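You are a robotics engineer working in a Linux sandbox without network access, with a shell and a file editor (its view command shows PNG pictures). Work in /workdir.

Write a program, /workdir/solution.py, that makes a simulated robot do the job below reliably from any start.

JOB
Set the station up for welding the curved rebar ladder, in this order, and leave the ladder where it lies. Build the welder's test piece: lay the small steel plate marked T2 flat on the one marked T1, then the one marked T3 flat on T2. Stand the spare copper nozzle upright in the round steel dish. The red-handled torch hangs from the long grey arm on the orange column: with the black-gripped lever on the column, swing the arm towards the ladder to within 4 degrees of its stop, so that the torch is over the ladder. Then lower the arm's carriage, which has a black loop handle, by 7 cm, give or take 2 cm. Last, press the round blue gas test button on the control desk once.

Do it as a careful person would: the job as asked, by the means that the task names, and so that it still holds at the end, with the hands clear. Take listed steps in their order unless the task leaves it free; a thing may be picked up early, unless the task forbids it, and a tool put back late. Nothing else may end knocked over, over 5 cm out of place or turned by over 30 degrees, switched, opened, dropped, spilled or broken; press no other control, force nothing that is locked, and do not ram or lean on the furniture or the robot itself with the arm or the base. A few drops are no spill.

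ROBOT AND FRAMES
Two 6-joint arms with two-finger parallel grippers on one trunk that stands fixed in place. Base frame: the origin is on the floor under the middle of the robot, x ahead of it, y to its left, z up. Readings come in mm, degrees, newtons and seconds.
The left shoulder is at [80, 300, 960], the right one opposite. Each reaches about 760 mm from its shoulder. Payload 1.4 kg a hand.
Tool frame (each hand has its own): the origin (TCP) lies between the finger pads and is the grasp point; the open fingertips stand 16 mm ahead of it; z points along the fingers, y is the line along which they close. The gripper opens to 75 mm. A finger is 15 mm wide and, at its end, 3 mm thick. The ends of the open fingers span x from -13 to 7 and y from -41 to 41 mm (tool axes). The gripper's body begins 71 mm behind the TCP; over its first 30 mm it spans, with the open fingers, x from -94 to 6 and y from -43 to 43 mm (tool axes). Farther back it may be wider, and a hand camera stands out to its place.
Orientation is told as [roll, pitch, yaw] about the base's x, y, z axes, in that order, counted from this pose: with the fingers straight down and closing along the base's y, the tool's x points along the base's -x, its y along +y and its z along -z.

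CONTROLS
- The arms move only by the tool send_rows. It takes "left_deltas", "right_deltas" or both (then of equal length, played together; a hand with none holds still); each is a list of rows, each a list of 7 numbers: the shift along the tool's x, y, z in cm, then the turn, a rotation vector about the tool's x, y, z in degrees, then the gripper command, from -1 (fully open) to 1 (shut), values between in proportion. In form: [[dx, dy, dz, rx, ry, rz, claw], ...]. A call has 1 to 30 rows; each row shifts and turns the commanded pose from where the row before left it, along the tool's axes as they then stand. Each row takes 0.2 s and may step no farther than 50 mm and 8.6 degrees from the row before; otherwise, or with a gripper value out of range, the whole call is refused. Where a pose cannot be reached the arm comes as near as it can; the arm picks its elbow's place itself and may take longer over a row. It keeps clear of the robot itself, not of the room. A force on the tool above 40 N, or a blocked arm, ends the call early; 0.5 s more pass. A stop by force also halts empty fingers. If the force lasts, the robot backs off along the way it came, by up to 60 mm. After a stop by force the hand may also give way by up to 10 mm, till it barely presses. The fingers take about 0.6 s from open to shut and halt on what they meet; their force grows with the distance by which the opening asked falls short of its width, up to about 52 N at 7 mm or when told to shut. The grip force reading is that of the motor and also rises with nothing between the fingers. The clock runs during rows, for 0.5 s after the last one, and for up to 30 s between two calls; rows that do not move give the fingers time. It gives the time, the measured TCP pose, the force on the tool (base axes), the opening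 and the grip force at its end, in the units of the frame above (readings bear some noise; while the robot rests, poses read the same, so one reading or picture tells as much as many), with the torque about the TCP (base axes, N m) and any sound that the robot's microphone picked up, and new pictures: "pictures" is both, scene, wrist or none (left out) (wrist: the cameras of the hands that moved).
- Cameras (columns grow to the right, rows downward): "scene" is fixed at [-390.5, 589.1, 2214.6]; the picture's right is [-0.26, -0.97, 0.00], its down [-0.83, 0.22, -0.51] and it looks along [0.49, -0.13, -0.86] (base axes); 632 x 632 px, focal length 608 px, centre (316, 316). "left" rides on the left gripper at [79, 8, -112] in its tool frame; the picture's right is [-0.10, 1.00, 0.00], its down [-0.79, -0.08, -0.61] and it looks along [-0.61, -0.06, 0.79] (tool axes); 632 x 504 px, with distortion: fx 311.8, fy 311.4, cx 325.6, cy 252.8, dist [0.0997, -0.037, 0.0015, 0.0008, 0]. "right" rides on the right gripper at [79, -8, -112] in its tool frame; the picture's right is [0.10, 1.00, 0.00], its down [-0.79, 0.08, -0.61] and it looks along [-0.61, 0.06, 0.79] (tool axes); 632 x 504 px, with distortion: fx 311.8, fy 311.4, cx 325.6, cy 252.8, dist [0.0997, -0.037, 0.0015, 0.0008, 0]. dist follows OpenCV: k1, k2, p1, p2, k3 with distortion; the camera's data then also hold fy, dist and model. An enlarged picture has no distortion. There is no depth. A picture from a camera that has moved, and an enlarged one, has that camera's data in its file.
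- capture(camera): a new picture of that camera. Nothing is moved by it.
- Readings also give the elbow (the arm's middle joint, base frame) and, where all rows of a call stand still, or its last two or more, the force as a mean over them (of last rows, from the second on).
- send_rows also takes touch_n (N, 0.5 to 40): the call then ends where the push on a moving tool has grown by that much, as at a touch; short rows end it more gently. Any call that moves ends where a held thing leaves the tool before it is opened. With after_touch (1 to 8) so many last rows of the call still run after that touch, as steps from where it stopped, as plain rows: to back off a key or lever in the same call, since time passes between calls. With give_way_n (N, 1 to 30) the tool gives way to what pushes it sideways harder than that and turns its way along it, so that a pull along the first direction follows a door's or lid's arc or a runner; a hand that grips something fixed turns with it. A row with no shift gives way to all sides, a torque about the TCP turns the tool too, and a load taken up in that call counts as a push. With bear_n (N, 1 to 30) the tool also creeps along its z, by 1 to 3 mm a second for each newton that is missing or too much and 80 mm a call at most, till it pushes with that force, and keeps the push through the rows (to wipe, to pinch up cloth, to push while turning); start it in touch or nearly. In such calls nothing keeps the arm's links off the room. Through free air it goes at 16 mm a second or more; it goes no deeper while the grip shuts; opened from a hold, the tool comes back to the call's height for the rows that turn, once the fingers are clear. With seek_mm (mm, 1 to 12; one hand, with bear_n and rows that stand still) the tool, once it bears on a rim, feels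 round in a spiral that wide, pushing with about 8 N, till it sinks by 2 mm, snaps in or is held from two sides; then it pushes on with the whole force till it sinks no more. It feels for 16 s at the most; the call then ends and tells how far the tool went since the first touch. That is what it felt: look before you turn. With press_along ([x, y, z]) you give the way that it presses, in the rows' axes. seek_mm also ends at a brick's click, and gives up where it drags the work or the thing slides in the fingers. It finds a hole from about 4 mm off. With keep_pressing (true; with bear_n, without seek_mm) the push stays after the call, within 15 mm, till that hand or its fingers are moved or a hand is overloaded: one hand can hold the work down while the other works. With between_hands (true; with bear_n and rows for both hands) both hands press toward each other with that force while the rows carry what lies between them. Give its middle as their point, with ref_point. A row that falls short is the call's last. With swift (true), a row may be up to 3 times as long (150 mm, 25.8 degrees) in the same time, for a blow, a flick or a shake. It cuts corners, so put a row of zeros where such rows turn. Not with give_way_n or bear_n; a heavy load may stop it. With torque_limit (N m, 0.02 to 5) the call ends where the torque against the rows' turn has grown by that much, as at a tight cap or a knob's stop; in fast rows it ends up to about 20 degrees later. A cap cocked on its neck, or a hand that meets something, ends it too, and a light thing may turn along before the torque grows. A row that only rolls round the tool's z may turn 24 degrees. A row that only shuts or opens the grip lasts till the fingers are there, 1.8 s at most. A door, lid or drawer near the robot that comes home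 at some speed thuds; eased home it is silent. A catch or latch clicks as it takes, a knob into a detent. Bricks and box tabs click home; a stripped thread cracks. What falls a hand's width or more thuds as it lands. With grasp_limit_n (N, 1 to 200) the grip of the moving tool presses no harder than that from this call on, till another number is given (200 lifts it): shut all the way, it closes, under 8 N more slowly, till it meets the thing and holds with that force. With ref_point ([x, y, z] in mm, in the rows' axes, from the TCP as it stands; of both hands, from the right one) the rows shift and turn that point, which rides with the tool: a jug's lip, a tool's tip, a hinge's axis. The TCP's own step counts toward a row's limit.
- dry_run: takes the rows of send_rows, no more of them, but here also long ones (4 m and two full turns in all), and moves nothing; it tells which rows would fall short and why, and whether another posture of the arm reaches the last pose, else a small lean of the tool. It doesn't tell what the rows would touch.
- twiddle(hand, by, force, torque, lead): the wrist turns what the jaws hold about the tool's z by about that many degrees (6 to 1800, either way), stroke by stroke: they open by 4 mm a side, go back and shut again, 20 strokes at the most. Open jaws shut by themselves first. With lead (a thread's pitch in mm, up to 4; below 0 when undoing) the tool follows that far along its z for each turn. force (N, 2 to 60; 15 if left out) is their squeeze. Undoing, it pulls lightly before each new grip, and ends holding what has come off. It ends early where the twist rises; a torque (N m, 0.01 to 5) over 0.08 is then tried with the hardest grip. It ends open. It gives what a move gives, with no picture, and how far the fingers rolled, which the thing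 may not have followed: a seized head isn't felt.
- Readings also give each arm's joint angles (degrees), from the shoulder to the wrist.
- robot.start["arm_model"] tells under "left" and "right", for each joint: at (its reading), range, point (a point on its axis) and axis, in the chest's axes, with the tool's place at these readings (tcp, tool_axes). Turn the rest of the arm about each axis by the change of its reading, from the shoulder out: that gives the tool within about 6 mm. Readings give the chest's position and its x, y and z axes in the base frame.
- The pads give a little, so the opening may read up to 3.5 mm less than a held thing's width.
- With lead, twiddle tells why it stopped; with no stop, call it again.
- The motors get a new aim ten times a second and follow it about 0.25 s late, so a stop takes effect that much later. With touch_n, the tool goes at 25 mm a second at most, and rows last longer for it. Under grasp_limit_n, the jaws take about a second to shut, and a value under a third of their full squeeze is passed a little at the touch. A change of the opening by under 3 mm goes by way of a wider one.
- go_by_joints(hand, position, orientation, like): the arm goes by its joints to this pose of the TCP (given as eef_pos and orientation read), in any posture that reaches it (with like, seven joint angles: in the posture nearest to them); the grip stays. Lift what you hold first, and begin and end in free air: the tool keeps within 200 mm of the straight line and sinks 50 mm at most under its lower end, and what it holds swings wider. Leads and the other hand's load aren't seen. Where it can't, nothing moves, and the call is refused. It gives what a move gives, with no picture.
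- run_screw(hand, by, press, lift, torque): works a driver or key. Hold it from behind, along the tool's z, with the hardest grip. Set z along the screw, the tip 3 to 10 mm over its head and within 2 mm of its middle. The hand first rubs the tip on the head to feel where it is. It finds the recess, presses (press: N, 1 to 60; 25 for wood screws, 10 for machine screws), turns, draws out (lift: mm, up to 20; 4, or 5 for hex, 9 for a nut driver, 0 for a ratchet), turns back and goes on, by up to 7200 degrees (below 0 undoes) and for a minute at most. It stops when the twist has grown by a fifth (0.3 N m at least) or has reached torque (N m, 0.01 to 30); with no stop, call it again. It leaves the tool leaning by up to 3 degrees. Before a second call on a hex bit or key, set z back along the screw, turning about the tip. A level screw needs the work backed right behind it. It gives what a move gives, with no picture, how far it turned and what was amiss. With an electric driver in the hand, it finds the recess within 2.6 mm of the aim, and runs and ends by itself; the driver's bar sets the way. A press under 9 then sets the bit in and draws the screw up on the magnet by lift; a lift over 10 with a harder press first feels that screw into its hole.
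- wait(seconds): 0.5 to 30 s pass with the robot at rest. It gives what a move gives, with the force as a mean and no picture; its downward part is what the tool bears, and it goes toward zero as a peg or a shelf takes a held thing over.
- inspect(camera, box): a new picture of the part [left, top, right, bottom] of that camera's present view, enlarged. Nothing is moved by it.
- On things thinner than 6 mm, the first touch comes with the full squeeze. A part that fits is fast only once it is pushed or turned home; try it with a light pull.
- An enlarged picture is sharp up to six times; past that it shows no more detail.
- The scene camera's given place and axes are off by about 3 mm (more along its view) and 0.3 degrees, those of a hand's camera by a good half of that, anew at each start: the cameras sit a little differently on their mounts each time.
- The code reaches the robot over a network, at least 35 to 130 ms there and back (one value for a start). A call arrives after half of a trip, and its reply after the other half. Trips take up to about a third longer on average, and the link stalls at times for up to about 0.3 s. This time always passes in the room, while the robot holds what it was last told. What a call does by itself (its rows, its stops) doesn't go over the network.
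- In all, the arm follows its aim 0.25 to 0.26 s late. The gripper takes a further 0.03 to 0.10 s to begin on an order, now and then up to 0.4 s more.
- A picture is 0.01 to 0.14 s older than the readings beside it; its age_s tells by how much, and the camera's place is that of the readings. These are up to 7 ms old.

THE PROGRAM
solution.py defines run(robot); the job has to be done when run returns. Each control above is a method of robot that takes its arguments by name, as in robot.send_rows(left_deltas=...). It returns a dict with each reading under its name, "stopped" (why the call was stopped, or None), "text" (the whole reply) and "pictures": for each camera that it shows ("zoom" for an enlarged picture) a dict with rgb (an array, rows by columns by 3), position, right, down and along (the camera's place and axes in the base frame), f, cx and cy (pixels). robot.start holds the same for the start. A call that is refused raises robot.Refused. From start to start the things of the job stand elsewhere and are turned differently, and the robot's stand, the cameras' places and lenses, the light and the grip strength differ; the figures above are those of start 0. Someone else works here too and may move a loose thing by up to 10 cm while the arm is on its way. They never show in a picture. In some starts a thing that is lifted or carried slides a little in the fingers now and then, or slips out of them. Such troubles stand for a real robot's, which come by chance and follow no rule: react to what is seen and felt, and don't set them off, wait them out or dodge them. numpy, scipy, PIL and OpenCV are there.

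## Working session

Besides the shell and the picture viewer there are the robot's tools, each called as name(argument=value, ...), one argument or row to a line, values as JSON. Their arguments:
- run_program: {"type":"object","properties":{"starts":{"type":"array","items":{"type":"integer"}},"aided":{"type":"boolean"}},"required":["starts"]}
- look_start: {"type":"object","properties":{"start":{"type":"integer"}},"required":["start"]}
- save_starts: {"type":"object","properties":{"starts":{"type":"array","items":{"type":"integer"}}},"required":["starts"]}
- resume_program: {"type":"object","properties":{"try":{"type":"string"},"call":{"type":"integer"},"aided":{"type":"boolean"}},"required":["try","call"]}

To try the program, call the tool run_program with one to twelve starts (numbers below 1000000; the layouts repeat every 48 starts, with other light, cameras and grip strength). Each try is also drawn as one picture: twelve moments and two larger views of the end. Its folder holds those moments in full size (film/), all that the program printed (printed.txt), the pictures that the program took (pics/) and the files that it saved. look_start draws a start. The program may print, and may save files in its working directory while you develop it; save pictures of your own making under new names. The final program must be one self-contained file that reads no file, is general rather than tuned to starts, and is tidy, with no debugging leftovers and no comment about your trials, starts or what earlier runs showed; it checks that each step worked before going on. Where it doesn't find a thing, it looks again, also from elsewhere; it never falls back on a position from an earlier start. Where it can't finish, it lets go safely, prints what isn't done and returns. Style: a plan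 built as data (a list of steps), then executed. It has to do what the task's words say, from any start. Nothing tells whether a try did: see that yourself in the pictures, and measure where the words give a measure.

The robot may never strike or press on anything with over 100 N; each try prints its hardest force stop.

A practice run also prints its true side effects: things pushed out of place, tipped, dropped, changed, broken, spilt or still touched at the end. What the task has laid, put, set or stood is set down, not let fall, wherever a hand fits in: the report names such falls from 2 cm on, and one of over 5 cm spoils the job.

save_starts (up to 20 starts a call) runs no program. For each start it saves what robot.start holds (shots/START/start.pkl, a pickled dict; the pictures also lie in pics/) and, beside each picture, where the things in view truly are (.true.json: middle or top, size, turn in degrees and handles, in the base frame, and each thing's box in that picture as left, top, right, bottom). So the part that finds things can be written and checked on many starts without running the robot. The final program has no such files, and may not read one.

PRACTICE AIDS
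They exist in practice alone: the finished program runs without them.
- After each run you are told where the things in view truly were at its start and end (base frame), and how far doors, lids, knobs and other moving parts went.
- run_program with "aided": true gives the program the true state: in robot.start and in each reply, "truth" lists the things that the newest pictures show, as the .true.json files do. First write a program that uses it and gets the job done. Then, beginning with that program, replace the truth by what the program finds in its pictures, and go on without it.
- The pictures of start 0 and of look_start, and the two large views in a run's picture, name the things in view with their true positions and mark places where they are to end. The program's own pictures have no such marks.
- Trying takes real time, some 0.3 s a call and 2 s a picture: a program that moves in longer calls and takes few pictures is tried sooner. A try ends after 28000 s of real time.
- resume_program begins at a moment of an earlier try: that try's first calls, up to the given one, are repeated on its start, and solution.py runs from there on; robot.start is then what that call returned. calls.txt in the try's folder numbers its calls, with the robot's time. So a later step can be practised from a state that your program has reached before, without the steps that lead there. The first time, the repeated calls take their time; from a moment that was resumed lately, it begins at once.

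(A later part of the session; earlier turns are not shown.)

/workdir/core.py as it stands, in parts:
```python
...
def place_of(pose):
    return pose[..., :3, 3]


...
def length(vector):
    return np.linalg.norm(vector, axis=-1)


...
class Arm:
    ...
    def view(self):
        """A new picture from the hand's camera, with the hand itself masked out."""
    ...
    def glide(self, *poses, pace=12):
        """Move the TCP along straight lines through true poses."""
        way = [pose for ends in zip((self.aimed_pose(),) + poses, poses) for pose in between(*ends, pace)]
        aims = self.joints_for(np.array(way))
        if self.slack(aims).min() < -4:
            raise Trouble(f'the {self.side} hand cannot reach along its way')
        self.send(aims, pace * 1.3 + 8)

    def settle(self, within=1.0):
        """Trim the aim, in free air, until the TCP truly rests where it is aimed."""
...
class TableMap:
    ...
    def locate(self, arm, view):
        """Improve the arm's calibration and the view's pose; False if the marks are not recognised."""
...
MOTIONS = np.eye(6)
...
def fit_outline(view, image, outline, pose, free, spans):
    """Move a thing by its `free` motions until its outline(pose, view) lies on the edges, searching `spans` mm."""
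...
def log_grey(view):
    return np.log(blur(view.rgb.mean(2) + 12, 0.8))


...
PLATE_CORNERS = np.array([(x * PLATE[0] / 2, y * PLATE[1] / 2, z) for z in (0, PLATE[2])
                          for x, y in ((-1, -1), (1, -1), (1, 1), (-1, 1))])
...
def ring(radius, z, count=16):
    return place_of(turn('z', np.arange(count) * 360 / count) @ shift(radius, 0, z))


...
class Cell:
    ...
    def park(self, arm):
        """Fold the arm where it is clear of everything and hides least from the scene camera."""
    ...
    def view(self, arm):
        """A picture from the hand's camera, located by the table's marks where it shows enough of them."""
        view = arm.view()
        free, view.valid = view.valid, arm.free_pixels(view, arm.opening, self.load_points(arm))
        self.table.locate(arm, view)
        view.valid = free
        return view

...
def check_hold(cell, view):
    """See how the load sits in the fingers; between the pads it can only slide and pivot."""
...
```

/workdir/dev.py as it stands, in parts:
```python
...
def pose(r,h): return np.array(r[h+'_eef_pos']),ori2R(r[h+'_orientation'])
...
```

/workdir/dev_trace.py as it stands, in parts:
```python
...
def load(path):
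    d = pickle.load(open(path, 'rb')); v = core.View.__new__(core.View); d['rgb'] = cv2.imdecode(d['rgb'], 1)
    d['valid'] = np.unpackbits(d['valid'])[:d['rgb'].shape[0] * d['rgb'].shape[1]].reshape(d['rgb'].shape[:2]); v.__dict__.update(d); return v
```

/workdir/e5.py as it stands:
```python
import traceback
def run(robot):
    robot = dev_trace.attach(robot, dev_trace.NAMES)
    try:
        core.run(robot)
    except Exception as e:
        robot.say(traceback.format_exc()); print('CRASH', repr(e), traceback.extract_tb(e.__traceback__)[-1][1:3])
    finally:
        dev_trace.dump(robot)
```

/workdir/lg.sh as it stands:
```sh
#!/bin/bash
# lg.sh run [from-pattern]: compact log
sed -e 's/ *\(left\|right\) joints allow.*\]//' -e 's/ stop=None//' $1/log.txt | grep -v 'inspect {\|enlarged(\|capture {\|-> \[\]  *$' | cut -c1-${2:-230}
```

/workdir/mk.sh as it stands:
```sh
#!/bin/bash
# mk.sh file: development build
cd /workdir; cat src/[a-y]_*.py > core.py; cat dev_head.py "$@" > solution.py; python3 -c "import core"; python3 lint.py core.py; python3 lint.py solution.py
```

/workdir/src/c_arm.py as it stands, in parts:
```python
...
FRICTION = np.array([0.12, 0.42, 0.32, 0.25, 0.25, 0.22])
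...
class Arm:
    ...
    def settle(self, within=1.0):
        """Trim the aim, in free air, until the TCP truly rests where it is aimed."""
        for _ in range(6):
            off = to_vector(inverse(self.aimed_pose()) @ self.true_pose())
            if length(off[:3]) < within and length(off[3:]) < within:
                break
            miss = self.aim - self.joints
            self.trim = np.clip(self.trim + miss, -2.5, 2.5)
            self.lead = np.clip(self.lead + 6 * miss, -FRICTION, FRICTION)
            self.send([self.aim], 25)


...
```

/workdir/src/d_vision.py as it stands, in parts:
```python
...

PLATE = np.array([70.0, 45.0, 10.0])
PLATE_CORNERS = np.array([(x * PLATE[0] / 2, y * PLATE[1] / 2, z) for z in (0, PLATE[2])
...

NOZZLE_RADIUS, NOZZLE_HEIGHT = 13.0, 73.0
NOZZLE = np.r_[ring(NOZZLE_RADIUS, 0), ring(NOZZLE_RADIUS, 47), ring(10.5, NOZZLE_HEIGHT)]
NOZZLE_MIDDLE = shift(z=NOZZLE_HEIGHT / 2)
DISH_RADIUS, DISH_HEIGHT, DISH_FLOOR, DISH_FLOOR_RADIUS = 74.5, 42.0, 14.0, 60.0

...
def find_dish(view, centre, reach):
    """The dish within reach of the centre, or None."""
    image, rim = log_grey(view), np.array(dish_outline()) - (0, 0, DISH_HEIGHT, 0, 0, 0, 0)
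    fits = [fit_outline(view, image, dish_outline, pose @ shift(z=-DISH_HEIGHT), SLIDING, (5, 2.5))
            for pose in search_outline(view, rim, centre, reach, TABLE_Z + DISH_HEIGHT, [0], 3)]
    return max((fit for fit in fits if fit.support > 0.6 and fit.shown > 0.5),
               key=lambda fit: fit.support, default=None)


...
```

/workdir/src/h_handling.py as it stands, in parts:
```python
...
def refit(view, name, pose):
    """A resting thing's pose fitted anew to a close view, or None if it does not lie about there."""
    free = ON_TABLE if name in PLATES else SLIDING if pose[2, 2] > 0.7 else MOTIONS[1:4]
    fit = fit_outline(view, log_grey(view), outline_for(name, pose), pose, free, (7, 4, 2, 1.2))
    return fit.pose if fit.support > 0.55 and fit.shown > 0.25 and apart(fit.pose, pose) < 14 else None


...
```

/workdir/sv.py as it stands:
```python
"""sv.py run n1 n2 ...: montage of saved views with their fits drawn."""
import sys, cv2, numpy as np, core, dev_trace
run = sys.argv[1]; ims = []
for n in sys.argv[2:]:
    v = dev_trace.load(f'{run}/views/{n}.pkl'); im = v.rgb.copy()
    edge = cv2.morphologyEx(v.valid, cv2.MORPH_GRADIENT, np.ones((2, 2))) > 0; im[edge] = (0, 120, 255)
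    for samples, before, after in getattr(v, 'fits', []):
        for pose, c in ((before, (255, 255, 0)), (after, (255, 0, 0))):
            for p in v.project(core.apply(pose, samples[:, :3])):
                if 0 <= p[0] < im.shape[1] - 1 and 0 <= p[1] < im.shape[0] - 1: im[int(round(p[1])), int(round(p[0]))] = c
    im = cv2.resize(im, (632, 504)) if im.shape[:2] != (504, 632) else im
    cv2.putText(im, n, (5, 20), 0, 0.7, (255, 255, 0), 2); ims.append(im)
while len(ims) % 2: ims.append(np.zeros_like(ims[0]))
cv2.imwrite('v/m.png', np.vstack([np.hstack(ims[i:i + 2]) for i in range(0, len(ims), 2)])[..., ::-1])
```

```bash
cd /workdir && ./lg.sh runs/016_start3 200 | grep -v "park(\|view(\|locate(.*True\|^#\|glide\|settle" | sed -n '/put_on( nozzle/,$p' | head -32; n=$(./lg.sh runs/016_start3 200 | grep -B1 "take_note.*\[dish\]\|RAISED Trouble('dish" | grep -o "fit view[0-9]*" | head -3 | grep -o "[0-9]*"); grep "fit view.*<60[0-9]\.. -20[0-9]\.. 900" runs/016_start3/log.txt | head -4
```

```text
put_on( nozzle dish ) {
 plan_move( nozzle dish ) -> Move(6 right open=60 lean=40 at=[2.0, -0.0, 38.0] spot=None)  
 find( dish right ) {
  take_note( view83 [dish] [607.4,-208.5,900.0] 150 ) -> [dish] dish<606.9 -208.8 900.0 y0 t0.0> 
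 } find -> right  
 find( nozzle right ) {
  take_note( view85 [nozzle] [584.2,-373.0,900.0] 150 ) -> [nozzle] nozzle<584.6 -373.3 900.0 y0 t0.0> 
 } find -> right  
 plan_move( nozzle dish ) -> Move(6 right open=60 lean=40 at=[2.0, -0.0, 38.0] spot=None)  
 pick( nozzle Move(6 right open=60 lean=40 at=[2.0, -0.0, 38.0] spot=None) ) {
   fit view89 <584.6 -373.3 900.0 y0 t0.0> -> Fit(<584.8 -373.1 900.0 y0 t0.0> sup=0.85 shown=1.00) moved [0.2,0.2,0.0,0.0,0.0,0.0]
    fit view95 <577.0 -372.8 950.6 y-0 t0.1> -> Fit(<581.0 -373.6 946.1 y-0 t0.6> sup=1.00 shown=0.55) moved [4.0,-0.7,-4.5,-0.1,-0.6,-0.0]
  check_hold( view95 ) -> None  
 } pick -> None  
 deliver( dish ) {
  best_goal( arr(612, 4, 4) arr(612,) ) -> <606.9 -208.8 914.0 y20 t0.0>  
  carry( <606.9 -208.8 914.0 y20 t0.0> ) {
     fit view98 <598.4 -214.8 964.7 y20 t0.2> -> Fit(<598.4 -214.8 964.7 y20 t0.4> sup=0.85 shown=0.55) moved [-0.0,0.0,0.0,-0.1,-0.3,0.0]
   check_hold( view98 ) -> None  
  } carry -> view98  
   fit view98 <606.9 -208.8 900.0 y0 t0.0> -> Fit(<609.2 -208.3 900.0 y0 t0.0> sup=0.24 shown=0.68) moved [2.2,0.5,0.0,0.0,0.0,0.0]
 deliver( dish ) RAISED Trouble('dish is no longer where it was')
put_on( nozzle dish ) RAISED Trouble('dish is no longer where it was')
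recover( ) {
 put_aside( ) {
  best_goal( arr(720, 4, 4) arr(720,) ) -> <413.4 -335.9 900.0 y20 t0.0>  
  carry( <413.4 -335.9 900.0 y20 t0.0> ) {
     fit view100 <407.2 -334.2 948.9 y20 t0.3> -> Fit(<409.5 -333.8 947.0 y20 t0.9> sup=0.94 shown=0.58) moved [2.3,-0.4,-1.9,-0.1,-0.7,0.0]
   check_hold( view100 ) -> None  
  } carry -> view100  
  set_down( <413.4 -335.9 900.0 y20 t0.0> ) {
  } set_down -> None  
   fit view98 <606.9 -208.8 900.0 y0 t0.0> -> Fit(<609.2 -208.3 900.0 y0 t0.0> sup=0.24 shown=0.68) moved [2.2,0.5,0.0,0.0,0.0,0.0]
   fit view133 <606.6 -209.7 900.0 y0 t0.0> -> Fit(<609.3 -208.7 900.0 y0 t0.0> sup=0.30 shown=0.68) moved [2.7,1.1,0.0,0.0,0.0,0.0]
   fit view170 <606.6 -209.8 900.0 y0 t0.0> -> Fit(<609.4 -208.6 900.0 y0 t0.0> sup=0.35 shown=0.68) moved [2.8,1.2,0.0,0.0,0.0,0.0]
   fit view206 <606.7 -209.7 900.0 y0 t0.0> -> Fit(<609.3 -208.9 900.0 y0 t0.0> sup=0.37 shown=0.71) moved [2.6,0.9,0.0,0.0,0.0,0.0]
```

```bash
cd /workdir && n=$(grep "fit view.*<57[0-9]\.. -36[0-9]\.. 900" runs/016_start4/log.txt | grep -o "view[0-9]*" | grep -o "[0-9]*"); grep "fit view.*<57[0-9]\.. -36[0-9]\.. 900" runs/016_start4/log.txt; cp runs/016_start4/views/$n.pkl runs/016_start3/views/1000.pkl; python3 sv.py runs/016_start3 98 83 133 1000
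```

```text
   fit view124 <576.6 -365.5 900.0 y0 t0.0> -> Fit(<575.1 -364.2 900.0 y0 t0.0> sup=0.58 shown=0.65) moved [-1.5,1.2,0.0,0.0,0.0,0.0]
```

View /workdir/v/m.png

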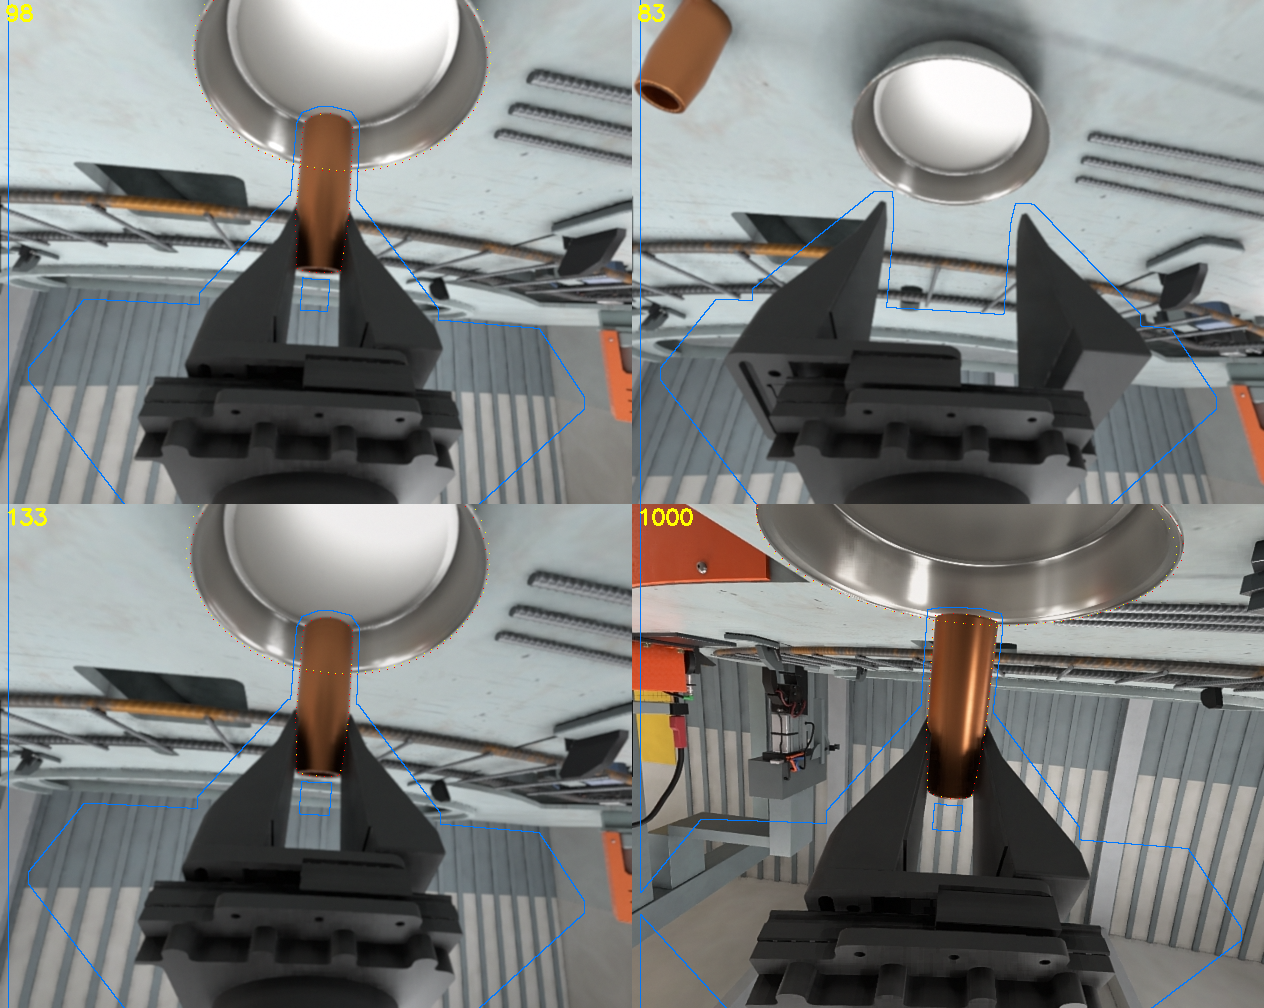

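```bash
cd /workdir && cat > t20.py <<'E'
import glob, numpy as np, core, dev_trace
from core import *
noz, pl = [], []
for f in glob.glob('runs/016_*/views/*.pkl'):
    v = dev_trace.load(f)
    for smp, a, b in getattr(v, 'fits', []):
        if abs(a[2, 3] - 900) < 0.01 and length(place_of(a) - place_of(b)) < 5 and abs(smp[:, :2]).max() < 40:
            (noz if smp[:, 2].max() > 50 else pl).append((v, b))
print(len(noz), len(pl))
for r, rt, h, t in ((13, 10.5, 73, 47), (12.5, 10.5, 73, 47), (12.5, 10, 72.5, 47), (12.25, 10, 73, 47), (12.5, 10, 73, 50), (12.5, 10, 73, 44)):
    core.NOZZLE = np.r_[ring(r, 0), ring(r, t), ring(rt, h)]
    fs = [fit_outline(v, log_grey(v), nozzle_outline, p, MOTIONS[:3], (4, 2, 1.2)) for v, p in noz]
    print(r, rt, h, t, np.round([f.pose[2, 3] - 900 for f in fs], 1), np.mean([f.support for f in fs]).round(2))
c = core.PLATE_CORNERS.copy()
for d in (0, 0.2, 0.4):
    core.PLATE_CORNERS = c - np.sign(c) * (d, d, 0)
    fs = [fit_outline(v, log_grey(v), plate_outline, p, MOTIONS[[0, 1, 2, 5]], (4, 2, 1.2)) for v, p in pl]
    print(d, np.round([f.pose[2, 3] - 900 for f in fs], 1), np.mean([f.support for f in fs]).round(2))
import pickle
for run in ('runs/016_start3', 'runs/016_start4'):
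    J = pickle.load(open(run + '/joints.pkl', 'rb'))
    for side in ('left', 'right'):
        R = [j for j in J if j[1] == side and j[6] < 0.5]
        led, aim, q = (np.array([j[k] for j in R]) for k in (2, 3, 4))
        out = []
        for k in range(6):
            d = np.diff(q[:, k]); ok = abs(d) > 0.15; lag = (led - q)[1:, k]
            s = np.sin(np.radians(np.cumsum(q[1:, 1:4], 1)))
            A = np.c_[np.sign(d), np.ones(len(d)), s][ok]
            c_ = np.linalg.lstsq(A, lag[ok], rcond=None)[0]; res = lag[ok] - A @ c_
            out.append(f'F={c_[0]:.2f} m={np.median(lag[ok]):.2f} sd={res.std():.2f}')
        print(run[-6:], side, len(R), ' | '.join(out))
E
python3 t20.py; grep -o "w=2[0-9.]* g=5" runs/016_start3/log.txt | sort | uniq -c | head -3; grep -h "settle" runs/016_start?/log.txt | grep -o "calls=[0-9]" | sort | uniq -c | tr '\n' ' '
```

```text
7 6
13 10.5 73 47 [-5.6 -4.7 -3.9 -5.9 -5.8 -4.1 -5.7] 0.98
12.5 10.5 73 47 [-2.4 -2.6 -2.  -2.7 -2.4 -1.9 -2.5] 0.98
12.5 10 72.5 47 [-0.8 -1.1 -0.3 -0.9 -0.8 -0.4 -0.7] 0.97
12.25 10 73 47 [-0.5 -0.9 -0.1 -0.5 -0.4 -0.2 -0.5] 0.99
12.5 10 73 50 [-1.6 -1.9 -1.2 -1.4 -1.6 -1.2 -1.7] 0.98
12.5 10 73 44 [-1.1 -1.7 -1.  -1.  -1.3 -1.  -1.4] 0.98
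0 [-8.8 -1.9 -2.6 -2.6 -1.4 -1.5] 0.89
0.2 [-7.5 -0.9 -1.8 -1.8 -0.6 -0.9] 0.88
0.4 [-6.3 -0.1 -0.8 -1.1  0.  -0.4] 0.87
start3 left 20 F=0.07 m=0.10 sd=0.08 | F=0.25 m=-0.05 sd=0.22 | F=0.44 m=-0.25 sd=0.26 | F=0.32 m=0.17 sd=0.21 | F=0.21 m=0.09 sd=0.12 | F=0.12 m=0.32 sd=0.05
start3 right 133 F=0.17 m=0.11 sd=0.18 | F=0.51 m=-0.32 sd=0.44 | F=0.41 m=0.24 sd=0.68 | F=0.32 m=-0.09 sd=0.47 | F=0.19 m=0.04 sd=0.23 | F=0.26 m=0.11 sd=0.24
start4 left 20 F=0.22 m=-0.12 sd=0.13 | F=0.29 m=0.10 sd=0.32 | F=0.27 m=-0.12 sd=0.34 | F=0.46 m=0.05 sd=0.41 | F=0.14 m=0.08 sd=0.18 | F=0.21 m=-0.02 sd=0.24
start4 right 58 F=0.14 m=0.06 sd=0.12 | F=0.56 m=-0.42 sd=0.49 | F=0.13 m=0.19 sd=0.61 | F=0.24 m=-0.00 sd=0.45 | F=0.26 m=0.10 sd=0.22 | F=0.19 m=0.08 sd=0.19
     11 w=20.6 g=5
      2 w=20.7 g=5
     11 w=20.8 g=5
     34 calls=0      31 calls=1       4 calls=2       5 calls=3       2 calls=4       4 calls=5       3 calls=6 
```

```bash
cd /workdir && cat > ed.py <<'E'
def edit(p, *pairs):
    s=open(p).read()
    for a,b in pairs:
        assert s.count(a)==1,(p,a,s.count(a))
        s=s.replace(a,b)
    open(p,'w').write(s)
def between(p, a, b, new):
    s=open(p).read(); i=s.index(a); j=s.index(b, i) if b else len(s)
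    open(p,'w').write(s[:i]+new+s[j:])
E
python3 - <<'E'
from ed import *
edit('src/d_vision.py',("NOZZLE_RADIUS, NOZZLE_HEIGHT = 13.0, 73.0","NOZZLE_RADIUS, NOZZLE_HEIGHT = 12.25, 73.0"),("ring(10.5, NOZZLE_HEIGHT)","ring(10, NOZZLE_HEIGHT)"),
("PLATE = np.array([70.0, 45.0, 10.0])","PLATE = np.array([69.4, 44.4, 10.0])"),
("DISH_FLOOR_RADIUS = 74.5,","DISH_FLOOR_RADIUS = 73.5,"),
("SLIDING, (5, 2.5))","SLIDING, (6, 5))"))
edit('src/h_handling.py',("pose, free, (7, 4, 2, 1.2))\n    return fit.pose if","pose, free, (9, 7, 6, 6) if name == 'dish' else (7, 4, 2, 1.2))\n    return fit.pose if"))
edit('src/c_arm.py',("        for _ in range(6):\n            off = to_vector","        for attempt in range(7):\n            off = to_vector"),
("self.lead + 6 * miss, -FRICTION","self.lead + 5 * 0.6 ** attempt * miss, -FRICTION"))
E
./mk.sh e5.py
```

```text
(no output)
```

run_program(
  starts=[0,1,2,5,6,7],
)

```text
start 0: the program ran to its end; ended at 512 s after 263 calls; force stops 0; side effects: none; picture: runs/017_start0/film.png
truly, at the start (base frame, mm): steel test coupon middle [463.0, 116.0, 905.0], turned -26.0 degrees; steel test coupon middle [580.0, 129.0, 905.0], turned 60.0 degrees; steel test coupon middle [546.0, -11.0, 905.0], turned 93.0 degrees; copper gas nozzle middle [608.0, -378.0, 936.0], turned -23.0 degrees; steel parts dish middle [386.0, -221.0, 921.0], turned -178.0 degrees; torch swing lever middle [273.0, 952.0, 1192.0], turned to 25.0 degrees (shut 0.0, open 32.0); torch lift carriage middle [279.0, 909.0, 1257.0], slid to 90.0 (shut -8.0, open 100.0); gas test button middle [18.0, 725.0, 930.0], slid to -0.0 (shut 0.0, open 5.0); curved rebar ladder middle [1295.0, -295.0, 913.0], turned 180.0 degrees; wire brush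 middle [605.0, 460.0, 920.0], turned -87.0 degrees; spanner middle [665.0, 390.0, 904.0], turned -96.0 degrees
truly, at the end (base frame, mm): steel test coupon middle [578.0, 124.0, 915.0], turned 40.0 degrees; steel test coupon middle [580.0, 129.0, 905.0], turned 60.0 degrees; steel test coupon middle [577.0, 122.0, 925.0], turned 39.0 degrees; copper gas nozzle middle [389.0, -218.0, 951.0], turned -12.0 degrees; steel parts dish middle [386.0, -221.0, 921.0], turned -178.0 degrees; torch swing lever middle [270.0, 953.0, 1192.0], turned to 0.0 degrees (shut 0.0, open 32.0); torch lift carriage middle [257.0, 911.0, 1187.0], slid to 19.6 (shut -8.0, open 100.0); gas test button middle [18.0, 725.0, 930.0], slid to -0.0 (shut 0.0, open 5.0); curved rebar ladder middle [1295.0, -295.0, 913.0], turned 180.0 degrees; bend button middle [-74.0, 725.0, 930.0], slid to -0.0 (shut 0.0, open 5.0); weld button middle [110.0, 725.0, 930.0], slid to -0.0 (shut 0.0, open 5.0); clamp valve knob middle [18.0, 815.0, 938.0], turned to 0.0 degrees (shut 0.0, open 76.0); return button middle [-166.0, 725.0, 930.0], slid to -0.0 (shut 0.0, open 5.0); current dial middle [-74.0, 815.0, 941.0], turned to 0.0 degrees (shut 0.0, open 240.0); pusher valve knob middle [110.0, 815.0, 938.0], turned to 0.0 degrees (shut 0.0, open 76.0); welder switch middle [-166.0, 815.0, 938.0], turned to 0.0 degrees (shut 0.0, open 76.0)
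truly, parts that move: torch swing lever turns from 0 (shut) to 32 (open) degrees: 25 at the start, -0 to 25 on the way, 0 at the end; torch lift carriage slides from -8 (shut) to 100 (open) mm: 90 at the start, 19.6 to 90 on the way, 19.6 at the end; gas test button slides from 0 (shut) to 5 (open) mm: -0 at the start, -0 to 5 on the way, -0 at the end; weld button slides from 0 (shut) to 5 (open) mm: -0 at the start, -0 to -0 on the way, -0 at the end; pusher valve knob turns from 0 (shut) to 76 (open) degrees: 0 at the start, 0 to 0 on the way, 0 at the end; bend button slides from 0 (shut) to 5 (open) mm: -0 at the start, -0 to -0 on the way, -0 at the end; clamp valve knob turns from 0 (shut) to 76 (open) degrees: 0 at the start, 0 to 0 on the way, 0 at the end; current dial turns from 0 (shut) to 240 (open) degrees: 0 at the start, 0 to 0 on the way, 0 at the end
lay plate T3 on T2: T2 is no longer where it was

start 1: the program ran to its end; ended at 191 s after 94 calls; force stops 0; side effects: coupon is still touched; picture: runs/017_start1/film.png
truly, at the start (base frame, mm): steel test coupon middle [673.0, 72.0, 905.0], turned 5.0 degrees; steel test coupon middle [590.0, -70.0, 905.0], turned -174.0 degrees; steel test coupon middle [562.0, -209.0, 905.0], turned -70.0 degrees; copper gas nozzle middle [636.0, -455.0, 936.0], turned 126.0 degrees; steel parts dish middle [563.0, -344.0, 921.0], turned -2.0 degrees; torch swing lever middle [473.0, 852.0, 1192.0], turned to 25.0 degrees (shut 0.0, open 32.0); torch lift carriage middle [479.0, 809.0, 1257.0], slid to 90.0 (shut -8.0, open 100.0); gas test button middle [218.0, 625.0, 930.0], slid to -0.0 (shut 0.0, open 5.0); curved rebar ladder middle [1495.0, -395.0, 913.0], turned 180.0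 degrees; weld button middle [310.0, 625.0, 930.0], slid to -0.0 (shut 0.0, open 5.0); ribbed cross bar middle [666.0, -174.0, 904.0], turned -88.0 degrees; wire brush middle [805.0, 360.0, 920.0], turned -87.0 degrees; ribbed cross bar middle [696.0, -162.0, 904.0], turned -89.0 degrees; bend button middle [126.0, 625.0, 930.0], slid to -0.0 (shut 0.0, open 5.0); pusher valve knob middle [310.0, 715.0, 938.0], turned to 0.0 degrees (shut 0.0, open 76.0); ribbed cross bar middle [726.0, -150.0, 904.0], turned -91.0 degrees
truly, at the end (base frame, mm): steel test coupon middle [595.0, -75.0, 915.0], turned -34.0 degrees; steel test coupon middle [590.0, -70.0, 905.0], turned -174.0 degrees; steel test coupon middle [535.0, 23.0, 934.0], turned -60.0 degrees; copper gas nozzle middle [636.0, -455.0, 936.0], turned 126.0 degrees; steel parts dish middle [563.0, -344.0, 921.0], turned -2.0 degrees; torch swing lever middle [473.0, 852.0, 1192.0], turned to 25.0 degrees (shut 0.0, open 32.0); torch lift carriage middle [479.0, 809.0, 1257.0], slid to 90.0 (shut -8.0, open 100.0); gas test button middle [218.0, 625.0, 930.0], slid to -0.0 (shut 0.0, open 5.0); curved rebar ladder middle [1495.0, -395.0, 913.0], turned 180.0 degrees; ribbed cross bar middle [666.0, -174.0, 904.0], turned -88.0 degrees; ribbed cross bar middle [696.0, -162.0, 904.0], turned -89.0 degrees; ribbed cross bar middle [726.0, -150.0, 904.0], turned -91.0 degrees; wire brush middle [805.0, 360.0, 920.0], turned -87.0 degrees; spanner middle [865.0, 290.0, 904.0], turned -96.0 degrees
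truly, parts that move: torch swing lever turns from 0 (shut) to 32 (open) degrees: 25 at the start, 25 to 25 on the way, 25 at the end; torch lift carriage slides from -8 (shut) to 100 (open) mm: 90 at the start, 90 to 90 on the way, 90 at the end; gas test button slides from 0 (shut) to 5 (open) mm: -0 at the start, -0 to -0 on the way, -0 at the end; weld button slides from 0 (shut) to 5 (open) mm: -0 at the start, -0 to -0 on the way, -0 at the end; bend button slides from 0 (shut) to 5 (open) mm: -0 at the start, -0 to -0 on the way, -0 at the end; pusher valve knob turns from 0 (shut) to 76 (open) degrees: 0 at the start, 0 to 0 on the way, 0 at the end; return button slides from 0 (shut) to 5 (open) mm: -0 at the start, -0 to -0 on the way, -0 at the end; clamp valve knob turns from 0 (shut) to 76 (open) degrees: 0 at the start, 0 to 0 on the way, 0 at the end
lay plate T3 on T2: the right hand cannot reach along its way
lay plate T3 on T2: T3 cannot be set down as it is held
lay plate T3 on T2: T3 cannot be set down as it is held
lay plate T3 on T2: T3 cannot be set down as it is held
lay plate T3 on T2: T3 cannot be set down as it is held
lay plate T3 on T2: T3 cannot be set down as it is held
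lay plate T3 on T2: T3 cannot be set down as it is held
lay plate T3 on T2: T3 cannot be set down as it is held
T3 cannot be set down as it is held
not done: lay plate T3 on T2
not done: stand the nozzle in the dish
not done: swing the torch arm to its stop
not done: lower the carriage
not done: press the gas test button

start 2: the program ran to its end; ended at 310 s after 179 calls; force stops 0; side effects: none; picture: runs/017_start2/film.png
truly, at the start (base frame, mm): steel test coupon middle [538.0, 213.0, 905.0], turned -8.0 degrees; steel test coupon middle [549.0, 94.0, 905.0], turned -30.0 degrees; steel test coupon middle [436.0, -20.0, 905.0], turned -121.0 degrees; copper gas nozzle middle [525.0, -424.0, 936.0], turned 133.0 degrees; steel parts dish middle [501.0, -190.0, 921.0], turned 116.0 degrees; torch swing lever middle [273.0, 952.0, 1192.0], turned to 25.0 degrees (shut 0.0, open 32.0); torch lift carriage middle [279.0, 909.0, 1257.0], slid to 90.0 (shut -8.0, open 100.0); gas test button middle [18.0, 725.0, 930.0], slid to -0.0 (shut 0.0, open 5.0); curved rebar ladder middle [1295.0, -295.0, 913.0], turned 180.0 degrees; wire brush middle [605.0, 460.0, 920.0], turned -87.0 degrees; spanner middle [665.0, 390.0, 904.0], turned -96.0 degrees
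truly, at the end (base frame, mm): steel test coupon middle [551.0, 93.0, 915.0], turned -31.0 degrees; steel test coupon middle [549.0, 91.0, 925.0], turned -161.0 degrees; copper gas nozzle middle [501.0, -188.0, 951.0], turned 165.0 degrees; steel parts dish middle [501.0, -190.0, 921.0], turned 116.0 degrees; torch swing lever middle [270.0, 953.0, 1192.0], turned to 0.0 degrees (shut 0.0, open 32.0); torch lift carriage middle [257.0, 911.0, 1189.0], slid to 22.0 (shut -8.0, open 100.0); gas test button middle [18.0, 725.0, 930.0], slid to -0.0 (shut 0.0, open 5.0); curved rebar ladder middle [1295.0, -295.0, 913.0], turned 180.0 degrees; weld button middle [110.0, 725.0, 930.0], slid to -0.0 (shut 0.0, open 5.0); wire brush middle [605.0, 460.0, 920.0], turned -87.0 degrees; pusher valve knob middle [110.0, 815.0, 938.0], turned to 0.0 degrees (shut 0.0, open 76.0); torch arm middle [336.0, 852.0, 1274.0], slid to 100.0 (shut 0.0, open 220.0); spanner middle [665.0, 390.0, 904.0], turned -96.0 degrees; clamp valve knob middle [18.0, 815.0, 938.0], turned to 0.0 degrees (shut 0.0, open 76.0)
truly, parts that move: torch swing lever turns from 0 (shut) to 32 (open) degrees: 25 at the start, -0 to 25 on the way, 0 at the end; torch lift carriage slides from -8 (shut) to 100 (open) mm: 90 at the start, 22 to 90 on the way, 22 at the end; gas test button slides from 0 (shut) to 5 (open) mm: -0 at the start, -0 to 4.5 on the way, -0 at the end; weld button slides from 0 (shut) to 5 (open) mm: -0 at the start, -0 to -0 on the way, -0 at the end; pusher valve knob turns from 0 (shut) to 76 (open) degrees: 0 at the start, 0 to 0 on the way, 0 at the end; clamp valve knob turns from 0 (shut) to 76 (open) degrees: 0 at the start, 0 to 0 on the way, 0 at the end; near outer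 centring finger slides from 0 (shut) to 170 (open) mm: 0 at the start, 0 to 0 on the way, 0 at the end; torch arm slides from 0 (shut) to 220 (open) mm: 100 at the start, 100 to 100 on the way, 100 at the end

start 5: the program ran to its end; ended at 386 s after 223 calls; force stops 0; side effects: none; picture: runs/017_start5/film.png
truly, at the start (base frame, mm): steel test coupon middle [621.0, -338.0, 905.0], turned -134.0 degrees; steel test coupon middle [416.0, -401.0, 905.0], turned -82.0 degrees; steel test coupon middle [290.0, -571.0, 905.0], turned -61.0 degrees; copper gas nozzle middle [29.0, -790.0, 936.0], turned -113.0 degrees; steel parts dish middle [256.0, -870.0, 921.0], turned -46.0 degrees; torch swing lever middle [867.0, 197.0, 1192.0], turned to 25.0 degrees (shut 0.0, open 32.0); torch lift carriage middle [840.0, 162.0, 1257.0], slid to 90.0 (shut -8.0, open 100.0); gas test button middle [525.0, 217.0, 930.0], slid to -0.0 (shut 0.0, open 5.0); curved rebar ladder middle [707.0, -1407.0, 913.0], turned 135.0 degrees; return button middle [395.0, 347.0, 930.0], slid to -0.0 (shut 0.0, open 5.0); welder switch middle [459.0, 411.0, 938.0], turned to 0.0 degrees (shut 0.0, open 76.0); emergency stop button middle [269.0, 481.0, 960.0], slid to 0.0 (shut 0.0, open 7.0); current dial middle [524.0, 346.0, 941.0], turned to 0.0 degrees (shut 0.0, open 240.0); main switch middle [394.0, 476.0, 938.0], turned to 0.0 degrees (shut 0.0, open 76.0); clamp valve knob middle [589.0, 281.0, 938.0], turned to 0.0 degrees (shut 0.0, open 76.0); weld button middle [590.0, 152.0, 930.0], slid to -0.0 (shut 0.0, open 5.0)
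truly, at the end (base frame, mm): steel test coupon middle [415.0, -391.0, 915.0], turned 99.0 degrees; steel test coupon middle [417.0, -401.0, 905.0], turned -82.0 degrees; steel test coupon middle [417.0, -389.0, 925.0], turned -81.0 degrees; copper gas nozzle middle [260.0, -877.0, 951.0], turned -91.0 degrees; steel parts dish middle [256.0, -870.0, 921.0], turned -46.0 degrees; torch swing lever middle [867.0, 197.0, 1192.0], turned to 25.0 degrees (shut 0.0, open 32.0); torch lift carriage middle [840.0, 162.0, 1257.0], slid to 90.0 (shut -8.0, open 100.0); gas test button middle [525.0, 217.0, 930.0], slid to -0.0 (shut 0.0, open 5.0); curved rebar ladder middle [707.0, -1407.0, 913.0], turned 135.0 degrees; emergency stop button middle [269.0, 481.0, 960.0], slid to 0.0 (shut 0.0, open 7.0); main switch middle [394.0, 476.0, 938.0], turned to 0.0 degrees (shut 0.0, open 76.0); return button middle [395.0, 347.0, 930.0], slid to -0.0 (shut 0.0, open 5.0); welder switch middle [459.0, 411.0, 938.0], turned to 0.0 degrees (shut 0.0, open 76.0); bend button middle [460.0, 282.0, 930.0], slid to -0.0 (shut 0.0, open 5.0); current dial middle [524.0, 346.0, 941.0], turned to 0.0 degrees (shut 0.0, open 240.0); ribbed cross bar middle [450.0, -675.0, 904.0], turned -133.0 degrees
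truly, parts that move: torch swing lever turns from 0 (shut) to 32 (open) degrees: 25 at the start, 25 to 25 on the way, 25 at the end; torch lift carriage slides from -8 (shut) to 100 (open) mm: 90 at the start, 90 to 90 on the way, 90 at the end; gas test button slides from 0 (shut) to 5 (open) mm: -0 at the start, -0 to -0 on the way, -0 at the end; return button slides from 0 (shut) to 5 (open) mm: -0 at the start, -0 to -0 on the way, -0 at the end; welder switch turns from 0 (shut) to 76 (open) degrees: 0 at the start, 0 to 0 on the way, 0 at the end; emergency stop button slides from 0 (shut) to 7 (open) mm: 0 at the start, 0 to 0 on the way, 0 at the end; current dial turns from 0 (shut) to 240 (open) degrees: 0 at the start, 0 to 0 on the way, 0 at the end; main switch turns from 0 (shut) to 76 (open) degrees: 0 at the start, 0 to 0 on the way, 0 at the end
swing the torch arm to its stop: the lever is nowhere to be seen
swing the torch arm to its stop: the lever is nowhere to be seen
swing the torch arm to its stop: the lever is nowhere to be seen
swing the torch arm to its stop: the lever is nowhere to be seen
swing the torch arm to its stop: the lever is nowhere to be seen
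swing the torch arm to its stop: the lever is nowhere to be seen
swing the torch arm to its stop: the lever is nowhere to be seen
swing the torch arm to its stop: the lever is nowhere to be seen
not done: swing the torch arm to its stop
not done: lower the carriage
not done: press the gas test button

start 6: the program ran to its end; ended at 1512 s after 600 calls; force stops 0; side effects: none; picture: runs/017_start6/film.png
truly, at the start (base frame, mm): steel test coupon middle [665.0, 115.0, 905.0], turned 170.0 degrees; steel test coupon middle [502.0, -44.0, 905.0], turned 144.0 degrees; steel test coupon middle [599.0, -8.0, 905.0], turned 7.0 degrees; copper gas nozzle middle [716.0, -419.0, 936.0], turned -172.0 degrees; steel parts dish middle [586.0, -221.0, 921.0], turned 99.0 degrees; torch swing lever middle [273.0, 952.0, 1192.0], turned to 25.0 degrees (shut 0.0, open 32.0); torch lift carriage middle [279.0, 909.0, 1257.0], slid to 90.0 (shut -8.0, open 100.0); gas test button middle [18.0, 725.0, 930.0], slid to -0.0 (shut 0.0, open 5.0); curved rebar ladder middle [1295.0, -295.0, 913.0], turned 180.0 degrees; wire brush middle [605.0, 460.0, 920.0], turned -87.0 degrees; spanner middle [665.0, 390.0, 904.0], turned -96.0 degrees
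truly, at the end (base frame, mm): steel test coupon middle [493.0, -38.0, 915.0], turned 143.0 degrees; steel test coupon middle [502.0, -44.0, 905.0], turned 144.0 degrees; steel test coupon middle [489.0, -33.0, 925.0], turned -27.0 degrees; copper gas nozzle middle [716.0, -419.0, 936.0], turned -172.0 degrees; steel parts dish middle [586.0, -221.0, 921.0], turned 99.0 degrees; torch swing lever middle [273.0, 952.0, 1192.0], turned to 25.0 degrees (shut 0.0, open 32.0); torch lift carriage middle [279.0, 909.0, 1257.0], slid to 90.0 (shut -8.0, open 100.0); gas test button middle [18.0, 725.0, 930.0], slid to -0.0 (shut 0.0, open 5.0); curved rebar ladder middle [1295.0, -295.0, 913.0], turned 180.0 degrees; weld button middle [110.0, 725.0, 930.0], slid to -0.0 (shut 0.0, open 5.0); wire brush middle [605.0, 460.0, 920.0], turned -87.0 degrees; pusher valve knob middle [110.0, 815.0, 938.0], turned to 0.0 degrees (shut 0.0, open 76.0); spanner middle [665.0, 390.0, 904.0], turned -96.0 degrees
truly, parts that move: torch swing lever turns from 0 (shut) to 32 (open) degrees: 25 at the start, 25 to 25 on the way, 25 at the end; torch lift carriage slides from -8 (shut) to 100 (open) mm: 90 at the start, 90 to 90 on the way, 90 at the end; gas test button slides from 0 (shut) to 5 (open) mm: -0 at the start, -0 to -0 on the way, -0 at the end; weld button slides from 0 (shut) to 5 (open) mm: -0 at the start, -0 to -0 on the way, -0 at the end; pusher valve knob turns from 0 (shut) to 76 (open) degrees: 0 at the start, 0 to 0 on the way, 0 at the end; near outer centring finger slides from 0 (shut) to 170 (open) mm: 0 at the start, 0 to 0 on the way, 0 at the end; pusher jaw slides from 0 (shut) to 130 (open) mm: 0 at the start, 0 to 0 on the way, 0 at the end; torch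 arm slides from 0 (shut) to 220 (open) mm: 100 at the start, 100 to 100 on the way, 100 at the end
lay plate T2 on T1: T1 is nowhere to be seen
lay plate T2 on T1: the right arm fell short of its aim
lay plate T2 on T1: T1 is nowhere to be seen
lay plate T2 on T1: the left arm fell short of its aim
lay plate T2 on T1: T1 is nowhere to be seen
lay plate T2 on T1: the left arm fell short of its aim
lay plate T2 on T1: T1 is nowhere to be seen
not done: lay plate T2 on T1
not done: stand the nozzle in the dish
not done: swing the torch arm to its stop
not done: lower the carriage
not done: press the gas test button

start 7: the program ran to its end; ended at 461 s after 246 calls; force stops 0; side effects: none; picture: runs/017_start7/film.png
truly, at the start (base frame, mm): steel test coupon middle [563.0, 137.0, 905.0], turned -162.0 degrees; steel test coupon middle [492.0, -71.0, 905.0], turned -40.0 degrees; steel test coupon middle [507.0, -192.0, 905.0], turned -166.0 degrees; copper gas nozzle middle [603.0, -472.0, 936.0], turned 61.0 degrees; steel parts dish middle [746.0, -453.0, 921.0], turned 140.0 degrees; torch swing lever middle [423.0, 902.0, 1192.0], turned to 25.0 degrees (shut 0.0, open 32.0); torch lift carriage middle [429.0, 859.0, 1257.0], slid to 90.0 (shut -8.0, open 100.0); gas test button middle [168.0, 675.0, 930.0], slid to -0.0 (shut 0.0, open 5.0); curved rebar ladder middle [1445.0, -345.0, 913.0], turned 180.0 degrees; ribbed cross bar middle [745.0, -187.0, 904.0], turned -88.0 degrees; wire brush middle [755.0, 410.0, 920.0], turned -87.0 degrees; weld button middle [260.0, 675.0, 930.0], slid to -0.0 (shut 0.0, open 5.0); ribbed cross bar middle [775.0, -175.0, 904.0], turned -89.0 degrees; spanner middle [815.0, 340.0, 904.0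], turned -96.0 degrees; ribbed cross bar middle [805.0, -163.0, 904.0], turned -91.0 degrees
truly, at the end (base frame, mm): steel test coupon middle [486.0, -63.0, 915.0], turned 140.0 degrees; steel test coupon middle [492.0, -71.0, 905.0], turned -40.0 degrees; steel test coupon middle [479.0, -58.0, 925.0], turned 139.0 degrees; copper gas nozzle middle [748.0, -452.0, 951.0], turned 71.0 degrees; steel parts dish middle [746.0, -453.0, 921.0], turned 140.0 degrees; torch swing lever middle [423.0, 902.0, 1192.0], turned to 25.0 degrees (shut 0.0, open 32.0); torch lift carriage middle [429.0, 859.0, 1257.0], slid to 90.0 (shut -8.0, open 100.0); gas test button middle [168.0, 675.0, 930.0], slid to -0.0 (shut 0.0, open 5.0); curved rebar ladder middle [1445.0, -345.0, 913.0], turned 180.0 degrees; weld button middle [260.0, 675.0, 930.0], slid to -0.0 (shut 0.0, open 5.0); pusher valve knob middle [260.0, 765.0, 938.0], turned to 0.0 degrees (shut 0.0, open 76.0); bend button middle [76.0, 675.0, 930.0], slid to -0.0 (shut 0.0, open 5.0); clamp valve knob middle [168.0, 765.0, 938.0], turned to 0.0 degrees (shut 0.0, open 76.0); current dial middle [76.0, 765.0, 941.0], turned to 0.0 degrees (shut 0.0, open 240.0); welder switch middle [-16.0, 765.0, 938.0], turned to 0.0 degrees (shut 0.0, open 76.0)
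truly, parts that move: torch swing lever turns from 0 (shut) to 32 (open) degrees: 25 at the start, 25 to 25 on the way, 25 at the end; torch lift carriage slides from -8 (shut) to 100 (open) mm: 90 at the start, 90 to 90 on the way, 90 at the end; gas test button slides from 0 (shut) to 5 (open) mm: -0 at the start, -0 to -0 on the way, -0 at the end; weld button slides from 0 (shut) to 5 (open) mm: -0 at the start, -0 to -0 on the way, -0 at the end; pusher valve knob turns from 0 (shut) to 76 (open) degrees: 0 at the start, 0 to 0 on the way, 0 at the end; bend button slides from 0 (shut) to 5 (open) mm: -0 at the start, -0 to -0 on the way, -0 at the end; clamp valve knob turns from 0 (shut) to 76 (open) degrees: 0 at the start, 0 to 0 on the way, 0 at the end; current dial turns from 0 (shut) to 240 (open) degrees: 0 at the start, 0 to 0 on the way, 0 at the end
lay plate T2 on T1: T2 is no longer where it was
stand the nozzle in the dish: nozzle is out of reach
stand the nozzle in the dish: nozzle is out of reach
stand the nozzle in the dish: nozzle is out of reach
stand the nozzle in the dish: nozzle is out of reach
stand the nozzle in the dish: nozzle is out of reach
stand the nozzle in the dish: nozzle is out of reach
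stand the nozzle in the dish: nozzle is out of reach
not done: stand the nozzle in the dish
not done: swing the torch arm to its stop
not done: lower the carriage
not done: press the gas test button
```

```bash
cd /workdir; ls -ld --time-style=full-iso runs/01[3-7]* | awk '{print $7,$9}' | cut -c1-8,19-; cat > sg.sh <<'E'
#!/bin/bash
./lg.sh $1 ${2:-190} | grep -v "park(\|view(\|locate(.*True\|^#\|glide(.*None\|settle(.*None\|check_hold(.*None\|{$\|^ *} .* -> None"
E
chmod +x sg.sh; echo S0; ./sg.sh runs/017_start0 | grep -B4 -A1 "RAISED" | head -8; echo S1;  ./sg.sh runs/017_start1 | grep -B7 -A4 "RAISED" | head -16; echo S6; ./sg.sh runs/017_start6 | grep -B14 -A3 "RAISED" | head -20
```

```text
19:52:13 runs/013_start20
19:53:29 runs/013_start3
03:42:38 runs/014_start3
03:42:37 runs/014_start4
03:46:56 runs/015_start3
03:45:24 runs/015_start4
04:13:26 runs/016_start3
04:03:14 runs/016_start4
04:26:09 runs/017_start0
04:21:29 runs/017_start1
04:23:04 runs/017_start2
04:25:08 runs/017_start5
04:43:54 runs/017_start6
04:27:12 runs/017_start7
S0
    locate( right view79 ) -> False  
     fit view79 <574.2 117.1 950.4 y40 t0.1> -> Fit(<571.2 114.7 945.4 y40 t1.9> sup=1.00 shown=0.49) moved [-3.8,0.0,-5.0,0.0,1.8,-0.0]
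  } carry -> view79  
   fit view79 <579.6 121.4 910.0 y39 t0.0> -> Fit(<582.8 124.1 910.0 y39 t0.0> sup=0.53 shown=1.00) moved [4.2,0.0,0.0,0.0,0.0,-0.4]
 deliver( T2 ) RAISED Trouble('T2 is no longer where it was')
put_on( T3 T2 ) RAISED Trouble('T2 is no longer where it was')
  best_goal( arr(720, 4, 4) arr(720,) ) -> <378.5 -0.2 900.0 y40 t0.0>  
S1
  take_note( view51 [T3] [546.8,-201.5,900.0] 150 ) -> [T3] T3<547.1 -201.6 900.0 y109 t0.0> 
 } find -> right  
 plan_move( T3 T2 ) -> Move(41 right open=75.0 lean=28 at=[0.0, 8.0, 2.0] spot=<524.7 22.6 900.0 y120 t0.0>)  [9s]
   fit view54 <547.1 -201.6 900.0 y109 t0.0> -> Fit(<546.8 -202.2 900.0 y110 t0.0> sup=0.73 shown=1.00) moved [-0.5,0.4,0.0,0.0,0.0,0.1]
    fit view62 <542.7 -204.1 928.0 y110 t0.7> -> Fit(<551.8 -200.9 922.7 y110 t1.5> sup=0.90 shown=0.73) moved [0.0,-9.7,-5.2,-2.2,0.0,-0.0]
    fit view64 <517.4 15.7 922.8 y120 t1.1> -> Fit(<517.5 15.7 922.8 y120 t1.0> sup=0.93 shown=0.73) moved [-0.0,-0.1,-0.1,-0.0,0.0,-0.0]
 } carry -> view64  
  glide(right <509.2 13.7 938.3 y-150 t154.3> <503.2 10.3 964.7 y-150 t154.3> pace=8) RAISED Trouble('the right hand cannot reach along its way')
 set_down( <524.7 22.6 900.0 y120 t0.0> ) RAISED Trouble('the right hand cannot reach along its way')
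put_on( T3 T2 ) RAISED Trouble('the right hand cannot reach along its way')
  take_note( view77 [T3] [524.7,22.6,900.0] 150 ) -> [T3] T3<523.5 21.7 900.0 y119 t0.0> 
 } find -> left  
 plan_move( T3 T2 ) -> Move(4 left open=66.0 lean=48 at=[-3.0, 0.0, 1.0] spot=None)  [2s]
  take_note( view79 [T2] [580.0,-69.0,910.0] 150 ) -> [T2] T2<580.0 -67.8 910.0 y146 t0.0> 
 } find -> left  
  take_note( view81 [T3] [523.5,21.7,900.0] 150 ) -> [T3] T3<523.6 22.1 900.0 y119 t0.0> 
S6
  take_note( view48 [T3] [601.0,-11.3,900.0] 150 ) -> [T3] T3<600.9 -13.8 900.0 y10 t0.0> 
 } find -> right  
 plan_move( T3 T2 ) -> Move(8 right open=66.0 lean=44 at=[2.0, 0.0, 2.0] spot=None)  [4s]
   fit view52 <600.9 -13.8 900.0 y10 t0.0> -> Fit(<600.2 -11.7 900.0 y8 t0.0> sup=0.82 shown=1.00) moved [-0.3,2.2,0.0,0.0,0.0,-1.9]
    fit view62 <594.5 -14.8 928.2 y8 t0.6> -> Fit(<605.1 -13.4 926.0 y8 t1.1> sup=0.93 shown=0.45) moved [10.7,-0.0,-2.0,0.0,-1.5,-0.0]
  best_goal( arr(180, 4, 4) arr(180,) ) -> <494.9 -42.2 920.0 y-26 t0.0>  
     fit view64 <490.8 -38.6 948.9 y-26 t0.7> -> Fit(<488.0 -37.2 951.5 y-26 t1.3> sup=0.82 shown=0.44) moved [-3.2,0.0,2.5,0.0,-1.8,-0.0]
  } carry -> view64  
   fit view64 <494.9 -42.2 910.0 y144 t0.0> -> Fit(<494.3 -41.0 910.0 y143 t0.0> sup=0.98 shown=0.65) moved [1.2,-0.6,0.0,0.0,0.0,-0.9]
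  best_goal( arr(180, 4, 4) arr(180,) ) -> <494.3 -41.0 920.0 y-27 t0.0>  
  take_note( view74 [T3] [494.3,-41.0,920.0] 150 ) -> [T3] T3<490.8 -37.0 920.0 y153 t0.0> 
 } find -> right  
 plan_move( T2 T1 ) -> Move(10 left open=66.0 lean=35 at=[7.0, -0.0, 2.0] spot=None)  [4s]
  } survey -> []  [6s]
 find( T1 left ) RAISED Trouble('T1 is nowhere to be seen')
put_on( T2 T1 ) RAISED Trouble('T1 is nowhere to be seen')
  } survey -> []  [6s]
   locate( left view192 ) -> False  
 find( T1 ) RAISED Trouble('the right arm fell short of its aim')
put_on( T2 T1 ) RAISED Trouble('the right arm fell short of its aim')
```

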